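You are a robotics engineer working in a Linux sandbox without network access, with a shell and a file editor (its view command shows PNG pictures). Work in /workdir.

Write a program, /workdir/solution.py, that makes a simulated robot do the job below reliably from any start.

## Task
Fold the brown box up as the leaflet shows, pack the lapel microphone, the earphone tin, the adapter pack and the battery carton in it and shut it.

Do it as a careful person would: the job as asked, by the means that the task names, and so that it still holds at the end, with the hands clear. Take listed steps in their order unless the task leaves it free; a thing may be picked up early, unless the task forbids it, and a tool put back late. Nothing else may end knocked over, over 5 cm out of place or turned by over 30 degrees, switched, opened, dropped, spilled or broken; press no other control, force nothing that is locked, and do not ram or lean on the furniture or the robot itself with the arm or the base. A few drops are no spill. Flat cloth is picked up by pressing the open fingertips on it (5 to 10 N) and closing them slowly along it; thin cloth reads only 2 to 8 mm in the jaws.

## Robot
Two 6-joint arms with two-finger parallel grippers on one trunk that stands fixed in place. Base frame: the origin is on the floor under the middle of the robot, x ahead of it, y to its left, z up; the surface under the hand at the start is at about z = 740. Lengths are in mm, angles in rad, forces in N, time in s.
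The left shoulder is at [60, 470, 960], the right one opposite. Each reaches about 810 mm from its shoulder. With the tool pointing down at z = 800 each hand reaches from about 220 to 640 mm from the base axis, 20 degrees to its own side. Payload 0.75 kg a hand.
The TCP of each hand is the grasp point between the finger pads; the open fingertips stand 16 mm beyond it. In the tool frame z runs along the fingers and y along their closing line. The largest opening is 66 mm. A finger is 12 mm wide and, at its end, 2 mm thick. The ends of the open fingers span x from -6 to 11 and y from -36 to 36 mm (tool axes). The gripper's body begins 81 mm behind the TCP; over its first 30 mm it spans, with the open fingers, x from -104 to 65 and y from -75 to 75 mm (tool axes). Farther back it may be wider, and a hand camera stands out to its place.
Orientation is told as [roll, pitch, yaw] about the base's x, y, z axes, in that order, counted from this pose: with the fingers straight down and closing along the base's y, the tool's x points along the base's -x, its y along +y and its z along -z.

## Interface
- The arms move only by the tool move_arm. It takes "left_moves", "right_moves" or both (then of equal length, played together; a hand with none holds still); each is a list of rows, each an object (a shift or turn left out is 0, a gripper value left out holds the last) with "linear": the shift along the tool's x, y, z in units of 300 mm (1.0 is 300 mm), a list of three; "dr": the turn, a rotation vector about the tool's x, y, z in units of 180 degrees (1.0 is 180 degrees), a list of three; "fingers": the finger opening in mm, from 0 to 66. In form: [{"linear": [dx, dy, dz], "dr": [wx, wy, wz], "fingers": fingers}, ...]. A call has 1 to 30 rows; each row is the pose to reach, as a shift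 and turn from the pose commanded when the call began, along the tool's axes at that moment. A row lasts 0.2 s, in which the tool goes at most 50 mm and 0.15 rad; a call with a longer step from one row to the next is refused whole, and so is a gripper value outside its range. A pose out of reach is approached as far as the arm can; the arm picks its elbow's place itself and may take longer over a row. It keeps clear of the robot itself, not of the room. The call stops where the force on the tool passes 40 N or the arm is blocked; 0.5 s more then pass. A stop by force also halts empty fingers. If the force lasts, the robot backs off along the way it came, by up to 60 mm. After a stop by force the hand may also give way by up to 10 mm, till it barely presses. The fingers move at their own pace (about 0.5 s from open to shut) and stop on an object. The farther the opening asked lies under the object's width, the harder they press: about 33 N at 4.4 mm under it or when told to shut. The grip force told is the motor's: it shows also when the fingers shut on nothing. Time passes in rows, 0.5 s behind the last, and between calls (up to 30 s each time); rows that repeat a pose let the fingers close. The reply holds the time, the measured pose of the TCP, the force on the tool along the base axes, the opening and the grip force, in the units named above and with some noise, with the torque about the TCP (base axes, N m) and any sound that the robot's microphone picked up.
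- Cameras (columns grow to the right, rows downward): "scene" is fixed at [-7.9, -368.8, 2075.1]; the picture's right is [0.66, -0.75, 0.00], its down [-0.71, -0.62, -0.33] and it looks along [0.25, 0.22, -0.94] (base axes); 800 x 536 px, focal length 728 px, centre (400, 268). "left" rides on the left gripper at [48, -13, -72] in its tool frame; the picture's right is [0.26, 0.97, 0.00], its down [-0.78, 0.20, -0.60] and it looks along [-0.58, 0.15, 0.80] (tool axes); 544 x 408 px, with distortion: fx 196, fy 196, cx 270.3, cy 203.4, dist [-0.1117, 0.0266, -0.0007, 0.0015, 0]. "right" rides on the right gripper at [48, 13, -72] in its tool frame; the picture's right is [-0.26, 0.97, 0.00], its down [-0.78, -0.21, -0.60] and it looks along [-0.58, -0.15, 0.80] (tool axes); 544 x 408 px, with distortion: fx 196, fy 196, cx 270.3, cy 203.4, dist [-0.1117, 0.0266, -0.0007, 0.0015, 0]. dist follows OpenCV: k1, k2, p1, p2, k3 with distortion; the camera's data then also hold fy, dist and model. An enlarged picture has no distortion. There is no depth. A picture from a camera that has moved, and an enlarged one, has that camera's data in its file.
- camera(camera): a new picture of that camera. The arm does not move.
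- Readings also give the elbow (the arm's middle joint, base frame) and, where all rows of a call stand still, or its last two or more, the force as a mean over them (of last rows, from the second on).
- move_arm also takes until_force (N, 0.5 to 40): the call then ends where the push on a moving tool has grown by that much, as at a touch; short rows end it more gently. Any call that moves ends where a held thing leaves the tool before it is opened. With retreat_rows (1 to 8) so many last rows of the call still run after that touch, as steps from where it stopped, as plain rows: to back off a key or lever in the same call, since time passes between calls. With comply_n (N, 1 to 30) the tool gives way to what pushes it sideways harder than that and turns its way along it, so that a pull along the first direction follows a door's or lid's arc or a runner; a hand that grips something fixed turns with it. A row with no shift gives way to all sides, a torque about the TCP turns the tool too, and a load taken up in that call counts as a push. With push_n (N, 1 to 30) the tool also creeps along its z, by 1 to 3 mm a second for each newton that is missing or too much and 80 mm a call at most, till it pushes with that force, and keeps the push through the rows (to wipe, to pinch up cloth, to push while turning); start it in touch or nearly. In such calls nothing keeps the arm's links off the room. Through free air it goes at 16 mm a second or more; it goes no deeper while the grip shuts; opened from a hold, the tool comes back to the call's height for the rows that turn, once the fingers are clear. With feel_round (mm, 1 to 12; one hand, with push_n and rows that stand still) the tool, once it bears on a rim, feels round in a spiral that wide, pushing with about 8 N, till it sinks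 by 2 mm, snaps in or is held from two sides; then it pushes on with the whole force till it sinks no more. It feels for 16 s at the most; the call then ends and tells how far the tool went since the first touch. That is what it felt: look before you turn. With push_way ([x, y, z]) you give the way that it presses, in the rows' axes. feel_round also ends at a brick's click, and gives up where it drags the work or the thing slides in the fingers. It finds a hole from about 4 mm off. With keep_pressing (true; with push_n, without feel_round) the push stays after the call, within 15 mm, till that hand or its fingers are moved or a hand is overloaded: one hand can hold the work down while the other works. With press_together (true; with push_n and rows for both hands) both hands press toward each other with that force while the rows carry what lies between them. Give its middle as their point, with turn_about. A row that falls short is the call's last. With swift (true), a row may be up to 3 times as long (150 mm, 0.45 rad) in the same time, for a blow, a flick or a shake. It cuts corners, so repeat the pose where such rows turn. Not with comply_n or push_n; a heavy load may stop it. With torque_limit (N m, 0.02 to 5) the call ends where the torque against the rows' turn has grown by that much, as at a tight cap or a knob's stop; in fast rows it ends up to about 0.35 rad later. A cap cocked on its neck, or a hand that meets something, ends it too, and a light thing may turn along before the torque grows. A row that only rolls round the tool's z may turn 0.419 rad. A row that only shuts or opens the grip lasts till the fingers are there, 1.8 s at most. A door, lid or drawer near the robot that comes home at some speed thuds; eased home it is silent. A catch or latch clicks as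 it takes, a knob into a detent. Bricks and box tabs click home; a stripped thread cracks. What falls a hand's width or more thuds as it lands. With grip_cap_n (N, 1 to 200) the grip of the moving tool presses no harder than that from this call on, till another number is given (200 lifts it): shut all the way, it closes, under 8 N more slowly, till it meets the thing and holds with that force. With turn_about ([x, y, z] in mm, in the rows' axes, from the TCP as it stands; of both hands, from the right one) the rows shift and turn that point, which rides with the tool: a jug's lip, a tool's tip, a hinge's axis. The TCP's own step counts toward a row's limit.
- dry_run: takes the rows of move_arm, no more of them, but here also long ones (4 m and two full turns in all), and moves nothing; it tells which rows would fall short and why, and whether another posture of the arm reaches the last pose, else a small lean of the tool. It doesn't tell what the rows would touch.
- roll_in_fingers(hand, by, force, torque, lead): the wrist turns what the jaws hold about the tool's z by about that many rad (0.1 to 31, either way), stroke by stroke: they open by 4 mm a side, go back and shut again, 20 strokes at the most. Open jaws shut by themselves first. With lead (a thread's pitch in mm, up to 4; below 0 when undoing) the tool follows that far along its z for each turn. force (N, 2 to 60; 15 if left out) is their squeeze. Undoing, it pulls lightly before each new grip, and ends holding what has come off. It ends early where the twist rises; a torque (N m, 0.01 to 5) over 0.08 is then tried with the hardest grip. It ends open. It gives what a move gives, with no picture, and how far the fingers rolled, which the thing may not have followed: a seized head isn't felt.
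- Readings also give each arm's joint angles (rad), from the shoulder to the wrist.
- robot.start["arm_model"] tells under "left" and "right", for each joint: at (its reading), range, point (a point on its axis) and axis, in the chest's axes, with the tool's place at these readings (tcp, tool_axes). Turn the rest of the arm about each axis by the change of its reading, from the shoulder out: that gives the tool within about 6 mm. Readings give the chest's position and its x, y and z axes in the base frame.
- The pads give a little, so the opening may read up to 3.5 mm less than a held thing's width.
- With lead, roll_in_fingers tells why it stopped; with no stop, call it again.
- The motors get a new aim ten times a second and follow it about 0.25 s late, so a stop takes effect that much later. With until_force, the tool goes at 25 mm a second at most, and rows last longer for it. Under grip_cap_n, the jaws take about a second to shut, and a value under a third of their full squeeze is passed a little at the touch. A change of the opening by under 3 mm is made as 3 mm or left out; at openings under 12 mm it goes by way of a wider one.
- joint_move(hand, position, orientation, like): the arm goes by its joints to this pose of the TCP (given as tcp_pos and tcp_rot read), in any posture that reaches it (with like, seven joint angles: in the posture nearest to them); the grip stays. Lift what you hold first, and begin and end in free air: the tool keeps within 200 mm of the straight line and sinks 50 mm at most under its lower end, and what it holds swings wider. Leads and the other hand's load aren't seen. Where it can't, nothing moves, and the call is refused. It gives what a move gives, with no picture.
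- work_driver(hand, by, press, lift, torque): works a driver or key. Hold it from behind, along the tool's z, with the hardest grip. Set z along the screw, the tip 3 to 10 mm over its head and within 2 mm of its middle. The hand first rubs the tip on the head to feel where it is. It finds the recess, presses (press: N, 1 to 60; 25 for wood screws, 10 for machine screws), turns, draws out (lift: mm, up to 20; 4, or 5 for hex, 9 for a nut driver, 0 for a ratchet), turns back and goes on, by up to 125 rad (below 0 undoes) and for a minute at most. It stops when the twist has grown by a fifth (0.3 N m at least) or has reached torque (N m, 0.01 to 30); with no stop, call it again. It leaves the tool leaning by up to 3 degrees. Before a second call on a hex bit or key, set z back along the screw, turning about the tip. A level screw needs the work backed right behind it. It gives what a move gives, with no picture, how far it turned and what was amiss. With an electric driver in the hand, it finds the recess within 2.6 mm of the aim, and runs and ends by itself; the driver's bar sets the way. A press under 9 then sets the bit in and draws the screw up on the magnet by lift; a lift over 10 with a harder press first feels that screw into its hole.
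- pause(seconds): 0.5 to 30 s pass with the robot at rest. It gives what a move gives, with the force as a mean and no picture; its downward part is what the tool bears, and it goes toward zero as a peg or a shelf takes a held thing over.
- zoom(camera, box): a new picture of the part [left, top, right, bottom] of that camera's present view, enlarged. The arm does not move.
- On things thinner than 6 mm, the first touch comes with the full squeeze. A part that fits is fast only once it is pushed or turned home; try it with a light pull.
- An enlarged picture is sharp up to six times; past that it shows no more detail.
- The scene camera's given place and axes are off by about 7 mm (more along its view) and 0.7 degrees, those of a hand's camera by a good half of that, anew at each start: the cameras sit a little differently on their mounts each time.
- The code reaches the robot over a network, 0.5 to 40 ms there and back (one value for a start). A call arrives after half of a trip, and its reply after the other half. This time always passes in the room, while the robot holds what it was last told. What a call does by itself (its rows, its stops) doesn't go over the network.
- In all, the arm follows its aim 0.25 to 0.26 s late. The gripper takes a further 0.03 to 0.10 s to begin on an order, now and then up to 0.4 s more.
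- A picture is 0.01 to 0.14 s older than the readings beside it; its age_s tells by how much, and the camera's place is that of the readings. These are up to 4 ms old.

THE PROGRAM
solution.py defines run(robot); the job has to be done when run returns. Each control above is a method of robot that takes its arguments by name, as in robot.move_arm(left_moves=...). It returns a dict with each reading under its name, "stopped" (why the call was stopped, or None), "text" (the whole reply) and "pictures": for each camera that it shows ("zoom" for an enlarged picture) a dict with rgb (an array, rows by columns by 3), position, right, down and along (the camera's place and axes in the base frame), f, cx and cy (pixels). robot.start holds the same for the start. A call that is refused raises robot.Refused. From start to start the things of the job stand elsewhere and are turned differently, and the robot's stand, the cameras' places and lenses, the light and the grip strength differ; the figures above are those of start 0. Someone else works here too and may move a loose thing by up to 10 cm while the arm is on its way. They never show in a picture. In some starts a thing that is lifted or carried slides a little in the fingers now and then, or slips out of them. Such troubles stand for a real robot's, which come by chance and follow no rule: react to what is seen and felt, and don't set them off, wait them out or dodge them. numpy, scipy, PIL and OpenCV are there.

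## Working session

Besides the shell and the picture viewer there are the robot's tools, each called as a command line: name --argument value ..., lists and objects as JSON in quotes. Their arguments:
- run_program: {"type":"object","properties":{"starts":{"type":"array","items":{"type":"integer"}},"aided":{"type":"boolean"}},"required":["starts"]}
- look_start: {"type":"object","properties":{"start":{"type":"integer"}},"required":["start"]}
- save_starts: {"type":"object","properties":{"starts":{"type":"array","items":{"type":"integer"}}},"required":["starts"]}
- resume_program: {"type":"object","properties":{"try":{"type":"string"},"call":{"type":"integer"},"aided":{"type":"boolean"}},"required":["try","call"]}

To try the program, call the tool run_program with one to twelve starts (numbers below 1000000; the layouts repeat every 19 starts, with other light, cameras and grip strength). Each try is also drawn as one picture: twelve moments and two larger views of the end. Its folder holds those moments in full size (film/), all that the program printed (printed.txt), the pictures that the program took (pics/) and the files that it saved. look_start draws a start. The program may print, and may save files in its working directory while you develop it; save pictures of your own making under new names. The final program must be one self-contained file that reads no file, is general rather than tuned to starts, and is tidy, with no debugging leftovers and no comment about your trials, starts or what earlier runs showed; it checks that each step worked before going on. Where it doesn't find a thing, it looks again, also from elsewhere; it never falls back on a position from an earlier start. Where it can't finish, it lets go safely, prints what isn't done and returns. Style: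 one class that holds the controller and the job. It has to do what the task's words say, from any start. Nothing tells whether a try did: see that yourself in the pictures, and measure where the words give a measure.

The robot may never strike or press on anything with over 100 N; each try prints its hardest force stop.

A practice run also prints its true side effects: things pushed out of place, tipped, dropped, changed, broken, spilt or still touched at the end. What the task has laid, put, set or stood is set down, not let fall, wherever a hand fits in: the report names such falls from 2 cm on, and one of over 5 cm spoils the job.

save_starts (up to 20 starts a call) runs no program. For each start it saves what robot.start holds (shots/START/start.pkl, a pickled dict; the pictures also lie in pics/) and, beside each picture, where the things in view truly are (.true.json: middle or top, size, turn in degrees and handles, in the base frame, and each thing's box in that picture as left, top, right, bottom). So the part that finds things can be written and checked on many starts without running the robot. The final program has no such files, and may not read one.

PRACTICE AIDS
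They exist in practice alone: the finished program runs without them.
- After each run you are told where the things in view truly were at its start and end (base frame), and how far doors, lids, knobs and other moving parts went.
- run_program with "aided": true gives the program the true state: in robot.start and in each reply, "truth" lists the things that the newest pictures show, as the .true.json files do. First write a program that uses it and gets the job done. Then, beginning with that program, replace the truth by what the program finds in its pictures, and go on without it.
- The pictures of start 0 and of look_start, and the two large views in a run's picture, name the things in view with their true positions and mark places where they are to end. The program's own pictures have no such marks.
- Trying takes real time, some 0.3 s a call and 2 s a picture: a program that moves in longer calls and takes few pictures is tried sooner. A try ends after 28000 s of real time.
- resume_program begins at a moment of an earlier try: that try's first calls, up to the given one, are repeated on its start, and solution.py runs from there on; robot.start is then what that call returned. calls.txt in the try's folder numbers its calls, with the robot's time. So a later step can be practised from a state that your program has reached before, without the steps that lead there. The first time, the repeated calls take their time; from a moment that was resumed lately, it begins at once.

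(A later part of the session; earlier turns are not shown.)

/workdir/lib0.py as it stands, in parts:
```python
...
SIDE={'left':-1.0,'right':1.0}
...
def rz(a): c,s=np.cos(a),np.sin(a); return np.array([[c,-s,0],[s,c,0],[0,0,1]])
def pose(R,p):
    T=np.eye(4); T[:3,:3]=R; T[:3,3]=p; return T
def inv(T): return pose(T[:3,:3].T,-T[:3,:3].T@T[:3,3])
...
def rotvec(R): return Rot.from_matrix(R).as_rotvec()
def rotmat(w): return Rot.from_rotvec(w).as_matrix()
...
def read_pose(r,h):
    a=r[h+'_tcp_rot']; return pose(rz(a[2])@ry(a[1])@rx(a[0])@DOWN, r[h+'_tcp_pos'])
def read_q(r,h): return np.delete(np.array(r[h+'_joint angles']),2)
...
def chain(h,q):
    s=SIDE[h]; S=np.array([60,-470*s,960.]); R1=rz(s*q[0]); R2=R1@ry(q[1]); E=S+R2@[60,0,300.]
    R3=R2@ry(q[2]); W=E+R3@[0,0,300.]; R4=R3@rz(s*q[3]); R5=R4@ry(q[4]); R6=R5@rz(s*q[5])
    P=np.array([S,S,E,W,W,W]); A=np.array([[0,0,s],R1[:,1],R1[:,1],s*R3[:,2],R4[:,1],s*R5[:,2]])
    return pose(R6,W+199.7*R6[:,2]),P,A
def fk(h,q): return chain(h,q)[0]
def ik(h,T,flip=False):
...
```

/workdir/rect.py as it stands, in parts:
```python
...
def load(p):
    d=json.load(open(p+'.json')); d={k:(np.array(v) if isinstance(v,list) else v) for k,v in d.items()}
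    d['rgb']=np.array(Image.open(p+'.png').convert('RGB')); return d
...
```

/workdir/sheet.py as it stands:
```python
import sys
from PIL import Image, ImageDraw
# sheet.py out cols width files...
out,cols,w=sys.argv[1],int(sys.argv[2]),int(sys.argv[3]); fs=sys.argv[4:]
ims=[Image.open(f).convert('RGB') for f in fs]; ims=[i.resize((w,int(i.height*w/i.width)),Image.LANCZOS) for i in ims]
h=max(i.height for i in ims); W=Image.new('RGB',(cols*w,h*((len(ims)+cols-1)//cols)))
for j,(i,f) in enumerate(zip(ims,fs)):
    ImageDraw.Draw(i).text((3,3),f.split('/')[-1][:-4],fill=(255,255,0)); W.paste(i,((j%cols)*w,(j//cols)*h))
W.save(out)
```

run_program --starts '[3,1]' --aided true

```text
start 3: the program ran to its end; ended at 92 s after 73 calls; force stops 0; side effects: none; picture: runs/004_start3/film.png
truly, at the start (base frame, mm): brown box middle [486.0, 36.0, 741.0], turned -11.0 degrees; lapel microphone middle [630.0, -289.0, 754.0], turned -85.0 degrees; brown box inside top [487.0, 38.0, 743.0], turned -11.0 degrees; earphone tin middle [549.0, -292.0, 754.0], turned -88.0 degrees; adapter pack middle [474.0, -295.0, 754.0], turned -91.0 degrees; battery carton middle [407.0, -298.0, 753.0], turned -84.0 degrees; brown box left side middle [368.0, 59.0, 741.0], turned to 0.0 degrees (shut 90.0, open 0.0); goods tray middle [522.0, -293.0, 745.0], turned -88.0 degrees; brown box left back ear middle [390.0, 173.0, 741.0], turned to 0.0 degrees (shut 90.0, open 0.0); brown box left front ear middle [345.0, -56.0, 741.0], turned to -0.0 degrees (shut 90.0, open 0.0); brown box back wall middle [509.0, 150.0, 741.0], turned to -0.0 degrees (shut 90.0, open 0.0); brown box front wall middle [464.0, -78.0, 741.0], turned to -0.0 degrees (shut 90.0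, open 0.0); brown box wall top middle [459.0, -106.0, 741.0], turned to -0.0 degrees (shut 90.0, open 0.0); brown box inner wall middle [454.0, -133.0, 741.0], turned to 0.0 degrees (shut 90.0, open 0.0); brown box left lid wing middle [421.0, 283.0, 741.0], turned to 0.0 degrees (shut 90.0, open 0.0); brown box right side middle [605.0, 13.0, 741.0], turned to 0.0 degrees (shut 90.0, open 0.0)
truly, at the end (base frame, mm): brown box middle [486.0, 36.0, 741.0], turned -11.0 degrees; lapel microphone middle [630.0, -289.0, 754.0], turned -85.0 degrees; brown box inside top [487.0, 38.0, 743.0], turned -11.0 degrees; earphone tin middle [549.0, -292.0, 754.0], turned -88.0 degrees; adapter pack middle [474.0, -295.0, 754.0], turned -91.0 degrees; battery carton middle [407.0, -298.0, 753.0], turned -84.0 degrees; goods tray middle [522.0, -293.0, 745.0], turned -88.0 degrees; brown box inner wall middle [454.0, -133.0, 741.0], turned to 0.0 degrees (shut 90.0, open 0.0); brown box left side middle [368.0, 59.0, 741.0], turned to 0.0 degrees (shut 90.0, open 0.0); brown box left front ear middle [345.0, -56.0, 741.0], turned to -0.0 degrees (shut 90.0, open 0.0); brown box front wall middle [464.0, -78.0, 741.0], turned to -0.0 degrees (shut 90.0, open 0.0); brown box wall top middle [459.0, -106.0, 741.0], turned to -0.0 degrees (shut 90.0, open 0.0); brown box left back ear middle [390.0, 173.0, 741.0], turned to 0.0 degrees (shut 90.0, open 0.0); brown box back wall middle [509.0, 150.0, 741.0], turned to -0.0 degrees (shut 90.0, open 0.0)
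truly, parts that move: brown box left side turns from 90 (shut) to 0 (open) degrees: 0 at the start, 0 to 0 on the way, 0 at the end; brown box left back ear turns from 90 (shut) to 0 (open) degrees: 0 at the start, 0 to 0 on the way, 0 at the end; brown box left front ear turns from 90 (shut) to 0 (open) degrees: -0 at the start, -0 to -0 on the way, -0 at the end; brown box back wall turns from 90 (shut) to 0 (open) degrees: -0 at the start, -0 to -0 on the way, -0 at the end; brown box front wall turns from 90 (shut) to 0 (open) degrees: -0 at the start, -0 to -0 on the way, -0 at the end; brown box wall top turns from 90 (shut) to 0 (open) degrees: -0 at the start, -0 to -0 on the way, -0 at the end; brown box inner wall turns from 90 (shut) to 0 (open) degrees: 0 at the start, 0 to 0 on the way, 0 at the end; brown box left lid wing turns from 90 (shut) to 0 (open) degrees: 0 at the start, 0 to 0 on the way, 0 at the end
[ 0.69   0.309  1.485  1.628  0.876 -2.042]
 left t 89.3 cmd [ 400.    -9.6 1141.1] err [-1.6  2.7  2.4] [-0.2 -0.3  0.1] F [-4.3, 3.7, 0.0] w 66.0
[0.69  0.309 1.485 1.628 0.876 2.665]
 left t 91.7 cmd [ 400.    -9.6 1141.1] err [-0.7  1.7  3.1] [ 0.3 30.7  3.1] F [-5.9, 5.1, -1.0] w 66.0

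start 1: the program ran to its end; ended at 85 s after 69 calls; force stops 0; side effects: none; picture: runs/004_start1/film.png
truly, at the start (base frame, mm): brown box middle [440.0, 44.0, 741.0], turned -10.0 degrees; lapel microphone middle [540.0, -281.0, 754.0], turned -82.0 degrees; brown box inside top [440.0, 45.0, 743.0], turned -10.0 degrees; earphone tin middle [459.0, -288.0, 754.0], turned -85.0 degrees; adapter pack middle [385.0, -295.0, 754.0], turned -88.0 degrees; battery carton middle [318.0, -302.0, 753.0], turned -81.0 degrees; goods tray middle [432.0, -291.0, 745.0], turned -85.0 degrees; brown box left side middle [320.0, 64.0, 741.0], turned to 0.0 degrees (shut 90.0, open 0.0); brown box left front ear middle [301.0, -52.0, 741.0], turned to -0.0 degrees (shut 90.0, open 0.0); brown box front wall middle [420.0, -71.0, 741.0], turned to -0.0 degrees (shut 90.0, open 0.0); brown box left back ear middle [340.0, 178.0, 741.0], turned to 0.0 degrees (shut 90.0, open 0.0); brown box wall top middle [416.0, -98.0, 741.0], turned to -0.0 degrees (shut 90.0, open 0.0); brown box inner wall middle [411.0, -125.0, 741.0], turned to 0.0 degrees (shut 90.0, open 0.0); brown box back wall middle [460.0, 158.0, 741.0], turned to -0.0 degrees (shut 90.0, open 0.0); brown box right front ear middle [539.0, -93.0, 741.0], turned to -0.0 degrees (shut 90.0, open 0.0); brown box right side middle [559.0, 23.0, 741.0], turned to 0.0 degrees (shut 90.0, open 0.0)
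truly, at the end (base frame, mm): brown box middle [440.0, 44.0, 741.0], turned -10.0 degrees; lapel microphone middle [540.0, -281.0, 754.0], turned -82.0 degrees; brown box inside top [440.0, 45.0, 743.0], turned -10.0 degrees; earphone tin middle [459.0, -288.0, 754.0], turned -85.0 degrees; adapter pack middle [385.0, -295.0, 754.0], turned -88.0 degrees; battery carton middle [318.0, -302.0, 753.0], turned -81.0 degrees; brown box left lid wing middle [369.0, 290.0, 741.0], turned to 0.0 degrees (shut 90.0, open 0.0); goods tray middle [432.0, -291.0, 745.0], turned -85.0 degrees; brown box lid flap middle [496.0, 373.0, 741.0], turned to 0.0 degrees (shut 90.0, open 0.0); brown box lid middle [478.0, 268.0, 741.0], turned to 0.0 degrees (shut 90.0, open 0.0); brown box left back ear middle [340.0, 178.0, 741.0], turned to 0.0 degrees (shut 90.0, open 0.0); brown box back wall middle [460.0, 158.0, 741.0], turned to -0.0 degrees (shut 90.0, open 0.0); brown box right lid wing middle [588.0, 252.0, 741.0], turned to 0.0 degrees (shut 90.0, open 0.0); brown box inner wall middle [411.0, -125.0, 741.0], turned to 0.0 degrees (shut 90.0, open 0.0); brown box wall top middle [416.0, -98.0, 741.0], turned to -0.0 degrees (shut 90.0, open 0.0); brown box left side middle [320.0, 64.0, 741.0], turned to 0.0 degrees (shut 90.0, open 0.0)
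truly, parts that move: brown box left side turns from 90 (shut) to 0 (open) degrees: 0 at the start, 0 to 0 on the way, 0 at the end; brown box left front ear turns from 90 (shut) to 0 (open) degrees: -0 at the start, -0 to -0 on the way, -0 at the end; brown box front wall turns from 90 (shut) to 0 (open) degrees: -0 at the start, -0 to -0 on the way, -0 at the end; brown box left back ear turns from 90 (shut) to 0 (open) degrees: 0 at the start, 0 to 0 on the way, 0 at the end; brown box wall top turns from 90 (shut) to 0 (open) degrees: -0 at the start, -0 to -0 on the way, -0 at the end; brown box inner wall turns from 90 (shut) to 0 (open) degrees: 0 at the start, 0 to 0 on the way, 0 at the end; brown box back wall turns from 90 (shut) to 0 (open) degrees: -0 at the start, -0 to -0 on the way, -0 at the end; brown box right front ear turns from 90 (shut) to 0 (open) degrees: -0 at the start, -0 to -0 on the way, -0 at the end
```

```bash
cd /workdir; ls -d runs/*; p=runs/004_start3/pics; python3 sheet.py tmp/a.png 6 270 $(ls $p/*_left.png $p/*_right.png | sort | sed -n '3,100p' | awk 'NR%2==0' | head -18)
```

```text
runs/002_start3
runs/003_start3
runs/004_start1
runs/004_start3
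```

```bash
cd /workdir; cat > vis0.py <<'EOF'
from lib0 import *
from scipy.ndimage import map_coordinates, gaussian_filter
from scipy.optimize import least_squares
HALF=[(0,355.5),(76,355.5),(87.7,314.8),(93,314.8),(93,308),(133.3,292.2),(133.3,192.4),(122.5,171.6),(109,155.3),(99.5,149.5),(93,147.6),(93,141.7),(97,141.7),(97,89),(100,89),(100,145.2),(134.4,145.2),(143.8,126),(143.8,88.8),(145.6,88.8),(145.6,-88.6),(143.8,-88.6),(143.8,-127.2),(134,-147.2),(100,-147.2),(100,-141),(94.2,-141),(90.8,-193.3),(70,-193.3),(69,-196.3),(37.5,-196.3),(36.5,-193.3),(0,-193.3)]
OUT=np.array(HALF+[(-u,v) for u,v in HALF[-2:0:-1]])
def outline_pts(step=5):
    P=[];N=[]
    for a,b in zip(OUT,np.roll(OUT,-1,0)):
        L=np.linalg.norm(b-a)
        if L<10 or (abs(a[0]) in (97,100) and a[0]==b[0]): continue
        t=(b-a)/L; n=np.array([-t[1],t[0]])
        for f in np.linspace(3,L-3,max(int(L/step),2)): P.append(a+t*f); N.append(n)
    P=np.array(P);N=np.array(N)
    return np.c_[P,np.zeros(len(P))],np.c_[N,np.zeros(len(P))]
def cam_pose(c):
    M=np.column_stack([c['right'],c['down'],c['along']]); u,_,vt=np.linalg.svd(M); return pose(u@vt,c['position'])
def project(c,T,P):
    D=(P-T[:3,3])@T[:3,:3]; z=np.maximum(D[...,2],1e-3); x=D[...,0]/z; y=D[...,1]/z
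    if 'dist' in c:
        k1,k2,p1,p2,k3=c['dist']; r=np.minimum(x*x+y*y,9); g=1+r*(k1+r*(k2+r*k3))
        x,y=x*g+2*p1*x*y+p2*(r+2*x*x),y*g+p1*(r+2*y*y)+2*p2*x*y
    return np.stack([c['cx']+c['f']*x,c['cy']+c.get('fy',c['f'])*y],-1)
def brown(rgb):
    a=rgb.astype(np.float32); return a[...,0]-a[...,2]
def samp(im,px): return map_coordinates(im,[px[...,1]-0.5,px[...,0]-0.5],order=1,mode='nearest')
def nudge(T,x): return pose(rotmat(x[3:]/200)@T[:3,:3],T[:3,3]+x[:3])
def fit_cam(c,T,B,ranges=(24,16,10,6,4,3,3),prior=0.01):
    """camera pose T (world) refined against blank at pose B"""
    P0,N0=outline_pts(); P=P0@B[:3,:3].T+B[:3,3]; N=N0@B[:3,:3].T
    im=gaussian_filter(brown(c['rgb']),0.6); lum=c['rgb'].astype(np.float32).mean(2); H,W=im.shape; T0=T; x=np.zeros(6)
    for R in ranges:
        T=nudge(T0,x); facing=((T[:3,3]-P)*N).sum(1)>0
        Q=P+np.outer(np.where(facing,-1.4,1.4),[0,0,1])
        px=project(c,T,Q); t=project(c,T,Q+np.cross(N,[0,0,1]))-px; n=np.c_[-t[:,1],t[:,0]]; n/=np.linalg.norm(n,axis=1)[:,None]
        n*=np.sign(((project(c,T,Q+N)-px)*n).sum(1))[:,None]
        ok=(px[:,0]>4)&(px[:,0]<W-4)&(px[:,1]>4)&(px[:,1]<H-4)&((Q-T[:3,3])@T[:3,2]>20)
        s=np.arange(-R-3,R+3.01,0.5); pr=samp(im,px[:,None]+s[None,:,None]*n[:,None]); pl=samp(lum,px[:,None]+s[None,:,None]*n[:,None])
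        g=pr[:,:-4]-pr[:,4:]; g=g[:,4:-4]; k=g.argmax(1); i=np.arange(len(k)); kk=np.clip(k,1,g.shape[1]-2)
        a,b_,d=g[i,kk-1],g[i,kk],g[i,kk+1]; off=s[kk+6]+0.5*np.clip(0.5*(a-d)/np.minimum(a-2*b_+d,-1e-6),-1,1)
        ok&=(b_>10)&(pl[i,kk+12]>0.55*pl[i,kk])&(pr[i,kk+12]<0.5*pr[i,kk])
        tg=px+off[:,None]*n
        if ok.sum()<20: return None
        f=lambda x: np.r_[((project(c,nudge(T0,x),Q[ok])-tg[ok])*n[ok]).sum(1),prior*x]
        sol=least_squares(f,x,loss='cauchy',f_scale=max(R/8,0.4)); x=sol.x
    res=sol.fun[:-6]; good=abs(res)<0.8
    cov=np.linalg.inv(sol.jac.T@sol.jac)
    return dict(T=nudge(T0,x),x=x,n=int(good.sum()),m=int(ok.sum()),rms=res[good].std(),sd=np.sqrt(np.diag(cov))*0.5,res=res,ok=ok,info=sol.jac.T@sol.jac)
def true_box(things):
    T={t['name']:t for t in things}; b=T['brown box']
    K={'left side':(-96.5,0),'left back ear':(-121.9,88.3),'back wall':(0,91.6),'left front ear':(-121.9,-88.3),'front wall':(0,-91.6),'left lid wing':(-92,227.3),'right lid wing':(92,227.3),'wall top':(0,-140.5),'lid':(0,140.5),'inner wall':(0,-147.4),'right side':(96.5,0),'right front ear':(121.9,-88.3),'right back ear':(121.9,88.3),'lid flap':(0,314)}
    A=[(0,0)];Bq=[b['centre'][:2]]
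    for k,v in K.items():
        if 'brown box '+k in T: A.append(v);Bq.append(T['brown box '+k]['pivot'][:2])
    A=np.array(A,float);Bq=np.array(Bq,float); a=A-A.mean(0); q=Bq-Bq.mean(0)
    th=np.arctan2((a[:,0]*q[:,1]-a[:,1]*q[:,0]).sum(),(a*q).sum()); R=rz(th)
    return pose(R,np.r_[Bq.mean(0)-R[:2,:2]@A.mean(0),741.4])
def draw(c,T,B,s=1):
    im=cv2.resize(c['rgb'],None,fx=s,fy=s).copy(); P,_=outline_pts(3); P[:,2]=1.4
    for p in project(c,T,P@B[:3,:3].T+B[:3,3]):
        if abs(p).max()<3000: cv2.circle(im,(int(p[0]*s),int(p[1]*s)),0,(0,255,255),1)
    return im
EOF
cat > an1.py <<'EOF'
from vis0 import *
import sys
for run in sys.argv[1:]:
    data=pickle.load(open(run+'/cal.pkl','rb')); B=true_box(data[0][1]['truth']); out=[]; ims=[]
    for h,r in data[2:]:
        c=r['pictures'][h]; T0=cam_pose(c); f=fit_cam(c,T0,B)
        if f is None: print(h,'none'); continue
        H=read_pose(r,h); X=inv(H)@T0; Ht=f['T']@inv(X)
        print(h,f['n'],f['m'],'%.2f'%f['rms'],'dp',(Ht[:3,3]-H[:3,3]).round(1),'dr',np.degrees(rotvec(Ht[:3,:3]@H[:3,:3].T)).round(1),'tool',np.degrees(rotvec(H[:3,:3].T@Ht[:3,:3])).round(1),'sd',f['sd'].max().round(1),'cmd',(H[:3,3]-r['cmd'][:3,3]).round(1))
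        out.append((h,read_q(r,h),X,f,r['cmd'],r[h+'_wrist_force'])); ims.append(cv2.resize(draw(c,f['T'],B),None,fx=0.5,fy=0.5,interpolation=cv2.INTER_AREA))
    pickle.dump(out,open(run+'/fit.pkl','wb'))
    ims=ims[::2][:15]; Image.fromarray(np.vstack([np.hstack(ims[i:i+5]) for i in range(0,15,5)])).save('tmp/a.png')
EOF
python3 an1.py runs/004_start3
```

```text
Traceback (most recent call last):
  File "/workdir/an1.py", line 8, in <module>
    H=read_pose(r,h); X=inv(H)@T0; Ht=f['T']@inv(X)
  File "/workdir/lib0.py", line 19, in read_pose
    a=r[h+'_tcp_rot']; return pose(rz(a[2])@ry(a[1])@rx(a[0])@DOWN, r[h+'_tcp_pos'])
      ~^^^^^^^^^^^^^^
KeyError: 'left_tcp_rot'
```

View /workdir/tmp/a.png

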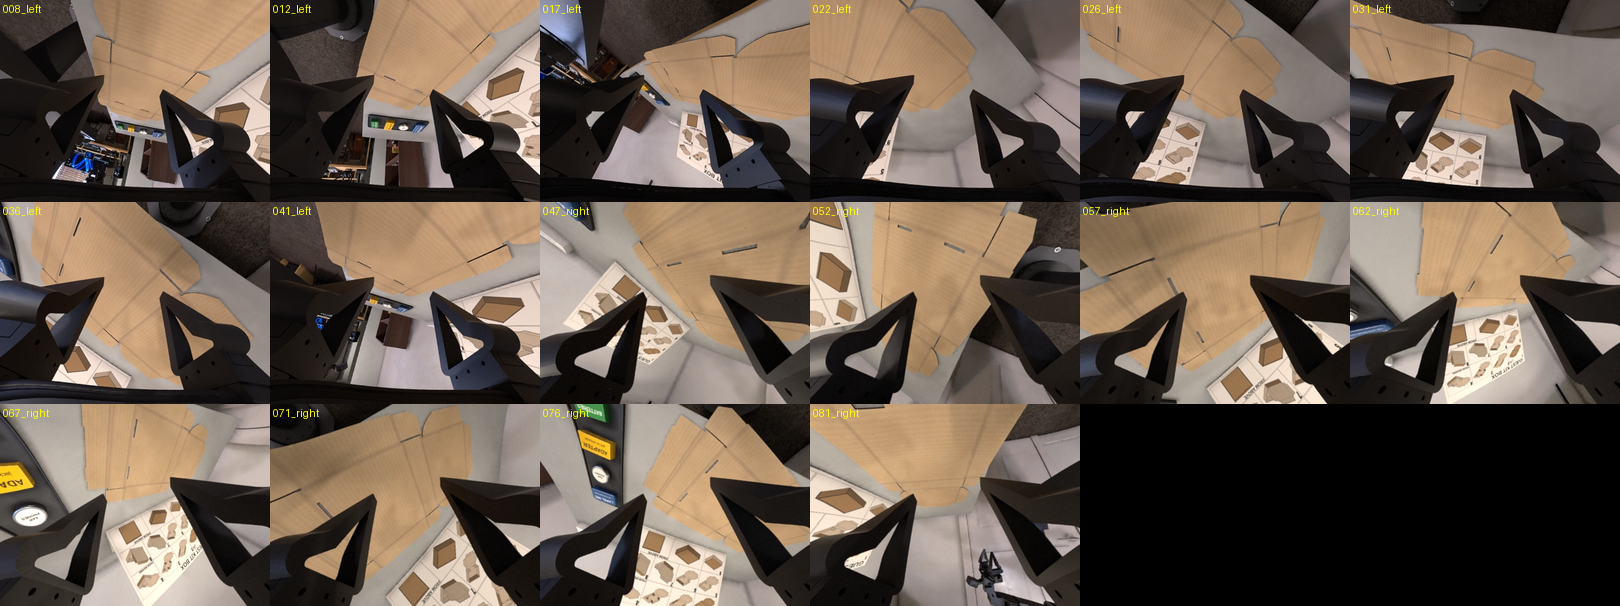

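```bash
cd /workdir; cat > an1.py <<'EOF'
from vis0 import *
import sys
for run in sys.argv[1:]:
    data=pickle.load(open(run+'/cal.pkl','rb')); B=true_box(data[0][1]['truth']); out=[]; ims=[]
    st=pickle.load(open('shots/%s/start.pkl'%run.split('start')[1],'rb'))
    for h,r in data[2:]:
        c=r['pictures'][h]; T0=cam_pose(c); f=fit_cam(c,T0,B)
        if f is None: print(h,'none'); continue
        X=inv(read_pose(st,h))@cam_pose(st['pictures'][h]); H=T0@inv(X); Ht=f['T']@inv(X)
        print(h[0],f['n'],f['m'],'%.2f'%f['rms'],'dp',(Ht[:3,3]-H[:3,3]).round(1),'dr',np.degrees(rotvec(Ht[:3,:3]@H[:3,:3].T)).round(1),'tool',np.degrees(rotvec(H[:3,:3].T@Ht[:3,:3])).round(1),'sd',f['sd'].max().round(1),'cmd',(H[:3,3]-r['cmd'][:3,3]).round(1))
        out.append((h,ik(h,H),X,f,r['cmd'])); ims.append(cv2.resize(draw(c,f['T'],B),None,fx=0.5,fy=0.5,interpolation=cv2.INTER_AREA))
    pickle.dump(out,open(run+'/fit.pkl','wb'))
    ims=ims[::2][:15]; Image.fromarray(np.vstack([np.hstack(ims[i:i+5]) for i in range(0,15,5)])).save('tmp/a.png')
print(data[2][1].keys(), X)
EOF
python3 an1.py runs/004_start3;  python3 an1.py runs/004_start1 | cut -c1-110 | awk 'NR%2'
```

```text
l 170 170 0.18 dp [-2.2  6.9  7.3] dr [-0.8  2.5  0.9] tool [ 2.5  1.1 -0.1] sd 0.6 cmd [-0.8 -2.8  3. ]
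l 153 153 0.20 dp [ 5.  10.5  9.7] dr [-2.   1.6  1.1] tool [ 0.8 -2.4 -1.2] sd 0.8 cmd [-0.4 -0.8 -3.9]
l 103 103 0.13 dp [ 2.6 14.3  3.3] dr [-0.3  2.1  1.8] tool [ 1.6 -0.2 -2.3] sd 2.9 cmd [-4.   0.7  2.1]
l 117 117 0.13 dp [0.5 9.9 5.4] dr [-0.5  2.   1.3] tool [ 1.8 -0.2 -1.6] sd 1.5 cmd [-1.9  0.4  1.5]
l 178 185 0.18 dp [-3.8 12.9 -0.5] dr [0.2 2.3 1.7] tool [-0.1  2.4 -1.7] sd 0.4 cmd [-0.6  0.7  3.2]
l 168 173 0.18 dp [ 0.4 10.8  5.8] dr [-1.5  1.3  1.7] tool [ 0.8 -0.9 -2.3] sd 0.7 cmd [-0.4 -0.7 -2.4]
l 151 151 0.19 dp [3.  7.9 8.1] dr [-0.9  2.4  0.3] tool [ 2.1 -1.5  0.3] sd 0.7 cmd [-1.9 -2.2  3.5]
l 101 101 0.16 dp [-6.   1.9  5.7] dr [-1.4  2.5  1.8] tool [ 0.5  3.1 -1.3] sd 1.2 cmd [-1.9 -1.6 -6.4]
l 184 185 0.18 dp [-4.6 13.3  2.2] dr [0.2 1.7 2.9] tool [-0.3  1.7 -2.8] sd 0.6 cmd [-0.6  0.4 -1.8]
l 162 162 0.15 dp [-4.5  2.9  7.4] dr [-1.3  2.4  1.2] tool [ 0.8  2.6 -1.4] sd 0.8 cmd [-2.   1.1  1.5]
l 121 121 0.17 dp [-2.3 10.2  5. ] dr [-0.4  2.7  1. ] tool [ 2.   1.8 -1.1] sd 1.0 cmd [-2.  -1.3  2.2]
l 163 163 0.16 dp [-5.   5.   7.7] dr [-1.5  2.   1.6] tool [ 1.8  1.5 -1.9] sd 0.4 cmd [ 1.5 -0.4 -4.9]
l 181 182 0.16 dp [-2.4 12.7  4.3] dr [-1.3  1.6  1.9] tool [ 1.3 -0.4 -2.4] sd 0.9 cmd [-3.4 -0.4  2.8]
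l 172 173 0.18 dp [-0.4  5.6 10.4] dr [-1.4  2.1  1.6] tool [ 1.2  1.7 -2.1] sd 0.3 cmd [ 0.4 -2.5  5.2]
l 146 147 0.15 dp [-4.8  7.3  4.2] dr [-0.8  1.9  2.6] tool [-0.5  1.2 -3.1] sd 0.7 cmd [-0.  -1.1 -3.8]
l 121 121 0.19 dp [ 3.6 13.2  7. ] dr [-1.6  1.6  1.6] tool [ 0.6 -1.4 -2.3] sd 1.0 cmd [-3.4 -0.8  2.6]
r 127 129 0.16 dp [ 0.1 -5.7 -6.1] dr [ 1.5  1.4 -3.8] tool [-0.   0.1  4.3] sd 1.0 cmd [ 0.9 -2.9 -1.8]
r 159 160 0.20 dp [ 3.9 -4.5 -3.3] dr [ 2.2  1.1 -3.2] tool [-0.8  0.7  3.9] sd 0.7 cmd [-0.1 -2.  -0.4]
r 173 176 0.22 dp [ 2.8 -2.2 -3.4] dr [ 0.6  1.5 -3.7] tool [-0.5 -0.3  4. ] sd 0.8 cmd [ 0.5 -1.4 -2.3]
r 132 140 0.19 dp [ 4.3 -1.5 -6.1] dr [ 1.6  0.  -3.1] tool [-0.6 -0.3  3.4] sd 0.4 cmd [1.3 1.9 0.8]
r 175 182 0.17 dp [ 6.4 -6.1 -1.6] dr [ 0.7  1.7 -4.4] tool [1.  0.1 4.6] sd 0.3 cmd [ 1.1 -0.6 -8.7]
r 135 141 0.15 dp [ 3.1 -4.3 -4.1] dr [ 0.6  1.7 -4. ] tool [-0.5 -0.4  4.4] sd 0.2 cmd [ 0.2 -3.  -1.7]
r 163 163 0.18 dp [ 2.4 -2.8 -5.9] dr [ 1.1  0.7 -3.9] tool [-0.5 -0.   4.1] sd 1.2 cmd [  1.6  -0.7 -13.3]
r 176 187 0.19 dp [ 5.4 -4.7 -3.2] dr [ 1.1  1.5 -4. ] tool [ 0.4 -0.5  4.4] sd 0.4 cmd [ 0.4 -1.  -9.8]
r 131 141 0.18 dp [ 0.4 -3.8 -5.8] dr [ 1.   0.2 -3.5] tool [-0.4  0.6  3.6] sd 1.0 cmd [-0.5 -0.6 -1.6]
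r 192 195 0.20 dp [ 3.1 -2.9 -2.1] dr [ 0.7  1.7 -4. ] tool [-0.1 -0.9  4.3] sd 0.8 cmd [ 3.8 -0.5 -4.6]
r 149 149 0.19 dp [ 1.8 -4.5 -7. ] dr [ 1.2  0.8 -3.9] tool [-0.1 -0.   4.2] sd 1.3 cmd [-0.6 -2.4 -0.6]
r 171 175 0.21 dp [ 2.9 -4.3 -4.5] dr [ 0.7  2.2 -3.6] tool [-0.5 -0.2  4.2] sd 0.5 cmd [ 1.  -2.5 -2. ]
r 169 171 0.20 dp [ 4.5 -5.1 -3.1] dr [ 1.7  1.6 -3.5] tool [-0.  -0.   4.3] sd 1.0 cmd [  2.2  -2.4 -12.7]
r 183 184 0.20 dp [ 2.7 -3.5 -4. ] dr [ 0.9  0.2 -3.6] tool [-0.8  0.2  3.6] sd 0.8 cmd [ 0.1 -0.2 -0.1]
r 148 149 0.20 dp [ 3.5 -3.7 -3.7] dr [ 1.6  1.  -3.7] tool [-0.5  0.3  4.1] sd 0.5 cmd [  0.1  -2.7 -13.9]
r 172 172 0.20 dp [ 6.2 -3.6 -1.5] dr [ 0.6  2.  -3.9] tool [ 0.7 -0.3  4.4] sd 0.8 cmd [ 0.3 -1.4 -0.9]
dict_keys(['stopped', 'text', 'taken', 'truth', 'pictures', 'cmd']) [[ -0.254  -0.776  -0.578  48.777]
 [  0.967  -0.205  -0.15   13.338]
 [ -0.002  -0.597   0.802 -71.492]
 [  0.      0.      0.      1.   ]]
l 197 197 0.16 dp [-0.1  4.2 -2.9] dr [ 0.8  0.2 -0.7] tool [-0.4  0.6  0.7] sd 0.4 cmd [-2.9 -1.5  1.9]
l 125 125 0.13 dp [ 3.5  2.4 -4.6] dr [ 0.8 -0.2 -0.5] tool [0.3 0.6 0.8] sd 1.0 cmd [-2.6  3.4  3. ]
l 196 202 0.19 dp [-1.6 -0.9 -4.3] dr [ 0.2 -0.4 -0.8] tool [0.1 0.2 0.9] sd 0.8 cmd [ 0.3 -0.9 -0.7]
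l 97 97 0.15 dp [-1.4  3.  -3. ] dr [ 0.8  0.5 -0.6] tool [-0.7  0.2  0.8] sd 1.2 cmd [-1.1 -1.4 -5.7]
l 222 222 0.21 dp [ 0.6  3.5 -5.5] dr [ 1.1 -0.5 -0.2] tool [-1.   0.3  0.7] sd 0.4 cmd [ 1.5 -0.3 -0.2]
l 136 136 0.18 dp [ 1.7  4.5 -4.2] dr [ 0.9  0.2 -0.8] tool [-0.4  0.7  0.9] sd 0.8 cmd [-2.  -0.7  0.9]
l 184 184 0.19 dp [ 1.7  2.6 -3.4] dr [ 0.7 -0.  -0.6] tool [0.1 0.4 0.8] sd 0.8 cmd [-2.   0.6  2.3]
l 155 159 0.19 dp [-0.8  1.7 -5.2] dr [ 1.   0.1 -0.5] tool [-0.8  0.1  0.7] sd 0.4 cmd [ 1.5  0.5 -3. ]
r 222 232 0.21 dp [-9.2  8.4 -1.2] dr [ 1.4 -1.8  2. ] tool [-2.2 -0.7 -1.9] sd 0.4 cmd [ 2.8 -5.7 -1.6]
r 170 171 0.20 dp [-5.8 12.4  2.4] dr [ 1.1 -0.9  2.8] tool [ 0.  -2.7 -1.5] sd 0.6 cmd [  1.   -2.  -12.8]
r 173 177 0.20 dp [-0.6  7.9 -0.4] dr [ 0.3 -2.3 -0. ] tool [ 1.6  1.  -1.3] sd 0.8 cmd [ 2. -2. -4.]
r 194 207 0.21 dp [ 1.   1.3 -1.7] dr [-1.  -2.4  0.5] tool [ 1.9  0.1 -1.9] sd 0.3 cmd [ 0.3 -2.2 -7.2]
r 156 158 0.22 dp [-4.8 11.4  3.9] dr [ 1.3 -1.8  2. ] tool [ 2.1 -1.8 -1.1] sd 0.6 cmd [ 2.7 -2.2 -3.1]
r 193 206 0.23 dp [-0.3  5.  -0.2] dr [ 0.2 -2.9  0.9] tool [ 1.  -2.  -2.1] sd 0.5 cmd [ 2.2 -2.1 -8.9]
r 201 211 0.22 dp [-0.8  1.  -4.5] dr [-0.8 -2.9  0.1] tool [ 1.6 -1.8 -1.7] sd 0.8 cmd [ 3.9 -3.6 -7. ]
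r 131 131 0.19 dp [-7.3  7.2 -2.3] dr [ 1.3 -2.1  2. ] tool [-2.3 -1.8 -1.2] sd 1.1 cmd [ 1.9 -4.6 -3. ]
dict_keys(['stopped', 'text', 'taken', 'truth', 'pictures', 'cmd']) [[ -0.255  -0.776  -0.577  47.936]
 [ -0.     -0.597   0.803 -71.67 ]
```

```bash
cd /workdir; cat > an2.py <<'EOF'
from vis0 import *
import sys
def grav(h,q):
    T,P,A=chain(h,q); S,E,W=P[0],P[2],P[3]
    ms=[(0.8,S+0.65*(E-S),1),(0.85,E+0.55*(W-E),2),(0.85,W+100*T[:3,2]-12*T[:3,0],5)]
    tau=np.zeros(6)
    for m,c,last in ms:
        for j in range(last+1): tau[j]+=A[j]@np.cross(c-P[j],[0,0,-9.81*m])/1000
    return tau
def model(h,q,X,x,mode):
    dq=x[:6]/200
    if mode>=1: dq=dq+np.r_[0,x[12:16],0]*grav(h,q)/200
    if mode>=2: dq=dq+x[16:22]*q/200
    return fk(h,q+dq)@pose(rotmat(x[9:12]/200),x[6:9])@X if False else fk(h,q+dq)@X@pose(rotmat(x[9:12]/200),x[6:9])
for run in sys.argv[1:]:
  out=pickle.load(open(run+'/fit.pkl','rb'))
  for h in SIDE:
    D=[o for o in out if o[0]==h]
    for mode in (0,1,2):
        def err(x,w=True):
            r=[]
            for _,q,X,f,_ in D:
                T=model(h,q,X,x,mode)
                if w:
                    d=np.r_[T[:3,3]-f['T'][:3,3],200*rotvec(T[:3,:3]@f['T'][:3,:3].T)]
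                    C=np.linalg.inv(f['info'])*0.25+np.eye(6)*0.1; r.append(np.linalg.cholesky(np.linalg.inv(C)).T@d)
                else:
                    A=T@inv(X);Bq=f['T']@inv(X); r.append(np.r_[A[:3,3]-Bq[:3,3],np.degrees(rotvec(A[:3,:3]@Bq[:3,:3].T))])
            return np.r_[np.ravel(r),x*0.03] if w else np.array(r)
        x=least_squares(err,np.zeros(22)).x
        print(run[-6:],h[0],mode,'rms',err(x,False).std(0).round(2),'dq deg',np.degrees(x[:6]/200).round(1),'cam',x[6:9].round(1),np.degrees(x[9:12]/200).round(1),'sag',np.degrees(x[12:16]/200).round(2) if mode else '',np.degrees(x[16:]/200).round(1) if mode>1 else '')
EOF
python3 an2.py runs/004_start3 runs/004_start1
```

```text
start3 l 0 rms [0.74 0.94 0.76 0.14 0.15 0.11] dq deg [-1.4  0.1 -0.   2.6  0.8 -0.5] cam [ 1.6  1.5 -9.4] [ 0.1 -0.1  0.4] sag  
start3 l 1 rms [0.69 0.93 0.68 0.14 0.15 0.12] dq deg [-1.4  0.3 -0.3  2.6  0.8 -0.5] cam [ 1.7  1.7 -9.7] [ 0.2 -0.1  0.4] sag [-0.02  0.08 -0.22  0.09] 
start3 l 2 rms [0.66 0.92 0.65 0.16 0.14 0.1 ] dq deg [-1.4  0.1 -1.   2.6  1.1 -0.5] cam [ 1.6  1.7 -9.9] [ 0.2 -0.1  0.4] sag [ 0.01  0.21 -0.82 -0.53] [ 0.  -0.1  0.1 -0.2 -0.2  0.1]
start3 r 0 rms [0.63 0.85 1.18 0.1  0.18 0.07] dq deg [-0.5 -0.   0.5  1.  -0.8  1.5] cam [-0.9 -0.3  1.6] [ 0.  -1.1  1.1] sag  
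start3 r 1 rms [0.61 0.86 1.23 0.09 0.19 0.07] dq deg [-0.5 -0.6  0.8  1.  -0.7  1.5] cam [-1.  -0.5  1.7] [ 0.  -1.1  1.1] sag [ 0.06 -0.07 -0.03 -0.11] 
start3 r 2 rms [0.59 0.93 1.2  0.09 0.19 0.08] dq deg [-0.6 -0.6  1.9  1.  -0.7  1.5] cam [-0.9 -0.7  2.1] [ 0.1 -1.1  1.1] sag [ 0.07 -0.24 -0.39  0.03] [ 0.1 -0.2 -0.2 -0.2 -0.1  0.1]
start1 l 0 rms [0.54 0.56 0.57 0.1  0.12 0.09] dq deg [-0.1  0.2 -0.2 -0.1  0.6 -0.4] cam [ 1.1 -2.9  1.8] [-0.1 -0.   0.4] sag  
start1 l 1 rms [0.53 0.5  0.6  0.1  0.12 0.09] dq deg [-0.1  0.   0.1 -0.1  0.6 -0.4] cam [ 1.  -3.1  2. ] [-0.1 -0.   0.4] sag [ 0.02 -0.07 -0.01  0.27] 
start1 l 2 rms [0.37 0.5  0.58 0.09 0.12 0.09] dq deg [-0.1 -0.2 -0.9 -0.1  0.3 -0.4] cam [ 1.  -3.1  2. ] [-0.1 -0.   0.4] sag [0.05 0.03 0.08 0.44] [-0.   0.1  0.4  0.1  0.3  0.1]
start1 r 0 rms [0.74 1.22 1.16 0.21 0.16 0.16] dq deg [ 1.2  0.3 -0.1 -1.5 -2.1  0.2] cam [-3.2 -0.4 -1.2] [-0.4 -0.3  0.3] sag  
start1 r 1 rms [0.74 1.08 1.2  0.23 0.13 0.15] dq deg [ 1.2  0.3 -0.1 -1.5 -1.9  0.2] cam [-3.3 -0.5 -1. ] [-0.4 -0.3  0.3] sag [ 0.    0.01  0.33 -1.02] 
start1 r 2 rms [0.76 1.03 1.14 0.23 0.12 0.16] dq deg [ 1.   0.3  0.6 -1.6 -2.1  0.2] cam [-3.1 -1.1  0.2] [-0.4 -0.3  0.4] sag [-0.04 -0.12  0.44 -0.61] [ 0.3  0.3 -0.   0.   0.2  0. ]
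```

```bash
cd /workdir; cat > an3.py <<'EOF'
from vis0 import *
run='runs/004_start3'
data=pickle.load(open(run+'/cal.pkl','rb')); B=true_box(data[0][1]['truth'])
c=data[1][1]; f=fit_cam(c,cam_pose(c),B); print(f['n'],f['m'],f['rms'],f['x'],f['sd'])
Tc=f['T']; dq=np.radians([-1.4,0.1,0,2.6,0.8,-0.5]); s=4
ims=[]
p,H=pickle.load(open(run+'/hand0.pkl','rb')); H=fk('left',ik('left',H)+dq)
print(inv(H)@Tc)
zz,yy=np.meshgrid(-200+np.arange(230*s)/s, 85-np.arange(170*s)/s)
def grid(im,z0,y0):
    for z in range(-200,30,10):
        x=(z+200)*s; cv2.line(im,(x,0),(x,im.shape[0]),(0,160,160) if z%50 else (255,255,0),1) if z%20==0 else None
        if z%20==0: cv2.putText(im,str(z),(x+2,10),0,0.35,(255,255,255))
    for y in range(-200,200,10):
        r=(y0-y)*s
        if 0<r<im.shape[0] and y%20==0: cv2.line(im,(0,r),(im.shape[1],r),(0,160,160),1); cv2.putText(im,str(y),(2,r-2),0,0.35,(255,255,255))
    return im
P=np.stack([0*zz,yy,zz],-1)@H[:3,:3].T+H[:3,3]; px=project(p,Tc,P).astype(np.float32)-0.5
a=grid((255*(cv2.remap(p['rgb'],px[...,0],px[...,1],cv2.INTER_CUBIC)/255.)**0.6).astype(np.uint8),0,85)
p,H=pickle.load(open(run+'/hand1.pkl','rb')); q=ik('left',H); print(q); H=fk('left',q+dq); print(inv(H)@Tc)
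zz,xx=np.meshgrid(-200+np.arange(230*s)/s, 60-np.arange(170*s)/s)
ysg=np.sign((inv(H)@Tc)[1,3])
P=np.stack([xx,ysg*(33+0.1*(16-zz)),zz],-1)@H[:3,:3].T+H[:3,3]; px=project(p,Tc,P).astype(np.float32)-0.5
b=grid((255*(cv2.remap(p['rgb'],px[...,0],px[...,1],cv2.INTER_CUBIC)/255.)**0.6).astype(np.uint8),0,60)
Image.fromarray(np.hstack([a,b])).save('tmp/a.png')
EOF
python3 an3.py
```

```text
270 272 0.22565733063341317 [-6.022  1.051 -0.377 -2.412 -0.112  1.065] [2.697 2.705 1.195 0.357 0.396 0.109]
[[   -0.059    -0.009     0.998 -1019.961]
 [    0.06     -0.998    -0.006   -37.771]
 [    0.996     0.059     0.06    -47.681]
 [    0.        0.        0.        1.   ]]
[ 0.688  0.302  1.483  1.613  0.878 -3.063]
[[   0.023   -0.861    0.507 -556.323]
 [   0.09    -0.504   -0.859  854.739]
 [   0.996    0.066    0.066  -54.969]
 [   0.       0.       0.       1.   ]]
```

View /workdir/tmp/a.png

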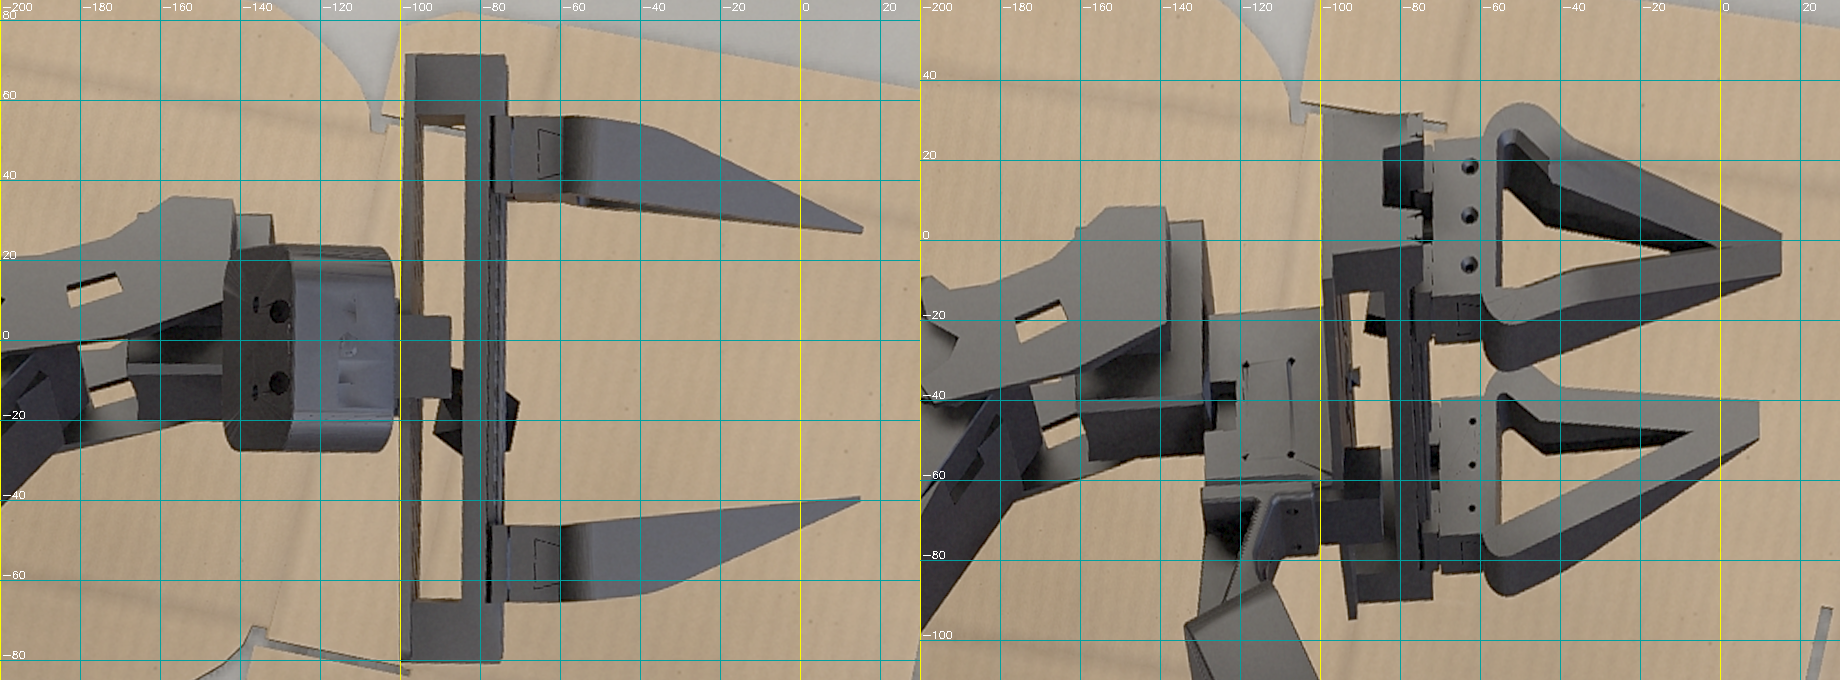

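```bash
cd /workdir; cat > an4.py <<'EOF'
from vis0 import *
ims=[]
for i in range(19):
    st=pickle.load(open(f'shots/{i}/start.pkl','rb')); c=st['pictures']['scene']
    s=4; yy,xx=np.meshgrid(650-np.arange(int(1260/s))*s, 1000-np.arange(int(880/s))*s)
    px=project(c,cam_pose(c),np.stack([xx,yy,0*xx+741.],-1)).astype(np.float32)-0.5
    im=cv2.remap(c['rgb'],px[...,0],px[...,1],cv2.INTER_AREA)
    for x in range(200,1000,100): cv2.line(im,(0,(1000-x)//s),(12,(1000-x)//s),(255,255,0)); cv2.putText(im,str(x),(14,(1000-x)//s+3),0,0.3,(255,255,0))
    cv2.putText(im,str(i),(280,16),0,0.6,(0,255,255),2); ims.append(im)
    print(i,c['position'],round(c['f']),st['left_tcp_pos'],st['right_tcp_pos'],st['right_tcp_rot'][2], st['chest position'])
ims.append(0*ims[0])
Image.fromarray(np.vstack([np.hstack(ims[i:i+5]) for i in range(0,20,5)])).save('tmp/a.png')
EOF
python3 an4.py
```

```text
0 [  -7.9 -368.8 2075.1] 728 [287.8, -13.2, 1033.1] [345.0, -467.4, 1057.5] -0.004 [0.0, -0.1, 960.0]
1 [ 167.8   23.9 1816.2] 673 [287.6, 16.9, 1050.1] [423.1, -382.0, 987.2] 0.002 [0.2, 0.2, 960.1]
2 [ 189.5  101.1 1800. ] 625 [284.7, 48.1, 1048.6] [334.3, -302.0, 1020.4] 0.0 [-0.0, -0.0, 959.8]
3 [ 129.8  -17.6 2131.3] 736 [346.8, 61.6, 1036.9] [377.5, -352.5, 1018.9] 0.002 [-0.1, -0.0, 959.9]
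4 [ 293.9 -215.4 1796.2] 403 [350.1, 37.7, 1030.2] [400.1, -351.2, 974.2] 0.002 [-0.1, 0.1, 960.1]
5 [  17.4 -265.2 2112.5] 736 [288.1, 5.3, 1011.9] [419.2, -298.6, 1032.1] 0.002 [0.1, 0.0, 960.1]
6 [ 160.9  116.6 1772.6] 733 [286.2, 33.1, 1065.2] [337.6, -309.5, 992.0] -0.002 [0.0, 0.1, 960.1]
7 [  67.5 -127.2 1754.6] 590 [350.6, 28.2, 1008.7] [401.8, -414.5, 967.5] 0.0 [0.0, 0.1, 959.9]
8 [ 236.5  -85.4 1785.2] 587 [351.7, 17.1, 1009.2] [400.2, -341.3, 1012.7] 0.002 [0.1, 0.1, 960.0]
9 [   10.7 -1137.3  2043.2] 736 [288.1, 8.0, 1061.0] [424.7, -323.4, 1065.8] 0.002 [0.1, -0.1, 960.2]
10 [ -66.5   33.7 2094.7] 736 [287.7, -11.5, 973.2] [307.0, -368.7, 1027.1] 0.002 [0.0, 0.0, 959.9]
11 [ 101.3 -188.2 1736.6] 532 [350.4, 33.4, 1019.9] [385.9, -347.5, 1010.0] 0.002 [0.0, -0.1, 959.9]
12 [ 219.2 -199.9 1703.4] 515 [350.5, 32.3, 973.1] [400.8, -346.7, 1052.1] 0.002 [-0.0, 0.1, 959.9]
13 [ 120.7  -12.4 1801.3] 601 [287.1, -10.6, 978.3] [342.0, -379.0, 1052.9] 0.0 [0.2, 0.0, 960.0]
14 [ 228.9  -33.8 1775.9] 564 [351.6, 11.1, 990.5] [381.6, -300.6, 970.4] 0.002 [0.0, -0.0, 959.9]
15 [ 217.2 -248.3 1757.1] 526 [349.3, 40.8, 983.9] [408.5, -349.3, 1005.2] 0.002 [0.0, -0.0, 959.9]
16 [ 217.7  -77.4 1766.6] 626 [288.1, 7.1, 1049.9] [396.1, -389.9, 1039.2] 0.002 [0.1, 0.1, 960.1]
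17 [ -99.1   67.  2035.4] 736 [349.3, 38.6, 970.4] [348.9, -272.4, 1048.2] 0.002 [0.0, -0.0, 960.0]
18 [ 115.7 -189.1 1766.3] 550 [283.3, 54.8, 1059.4] [432.7, -340.9, 982.7] 0.002 [0.0, 0.0, 959.8]
```

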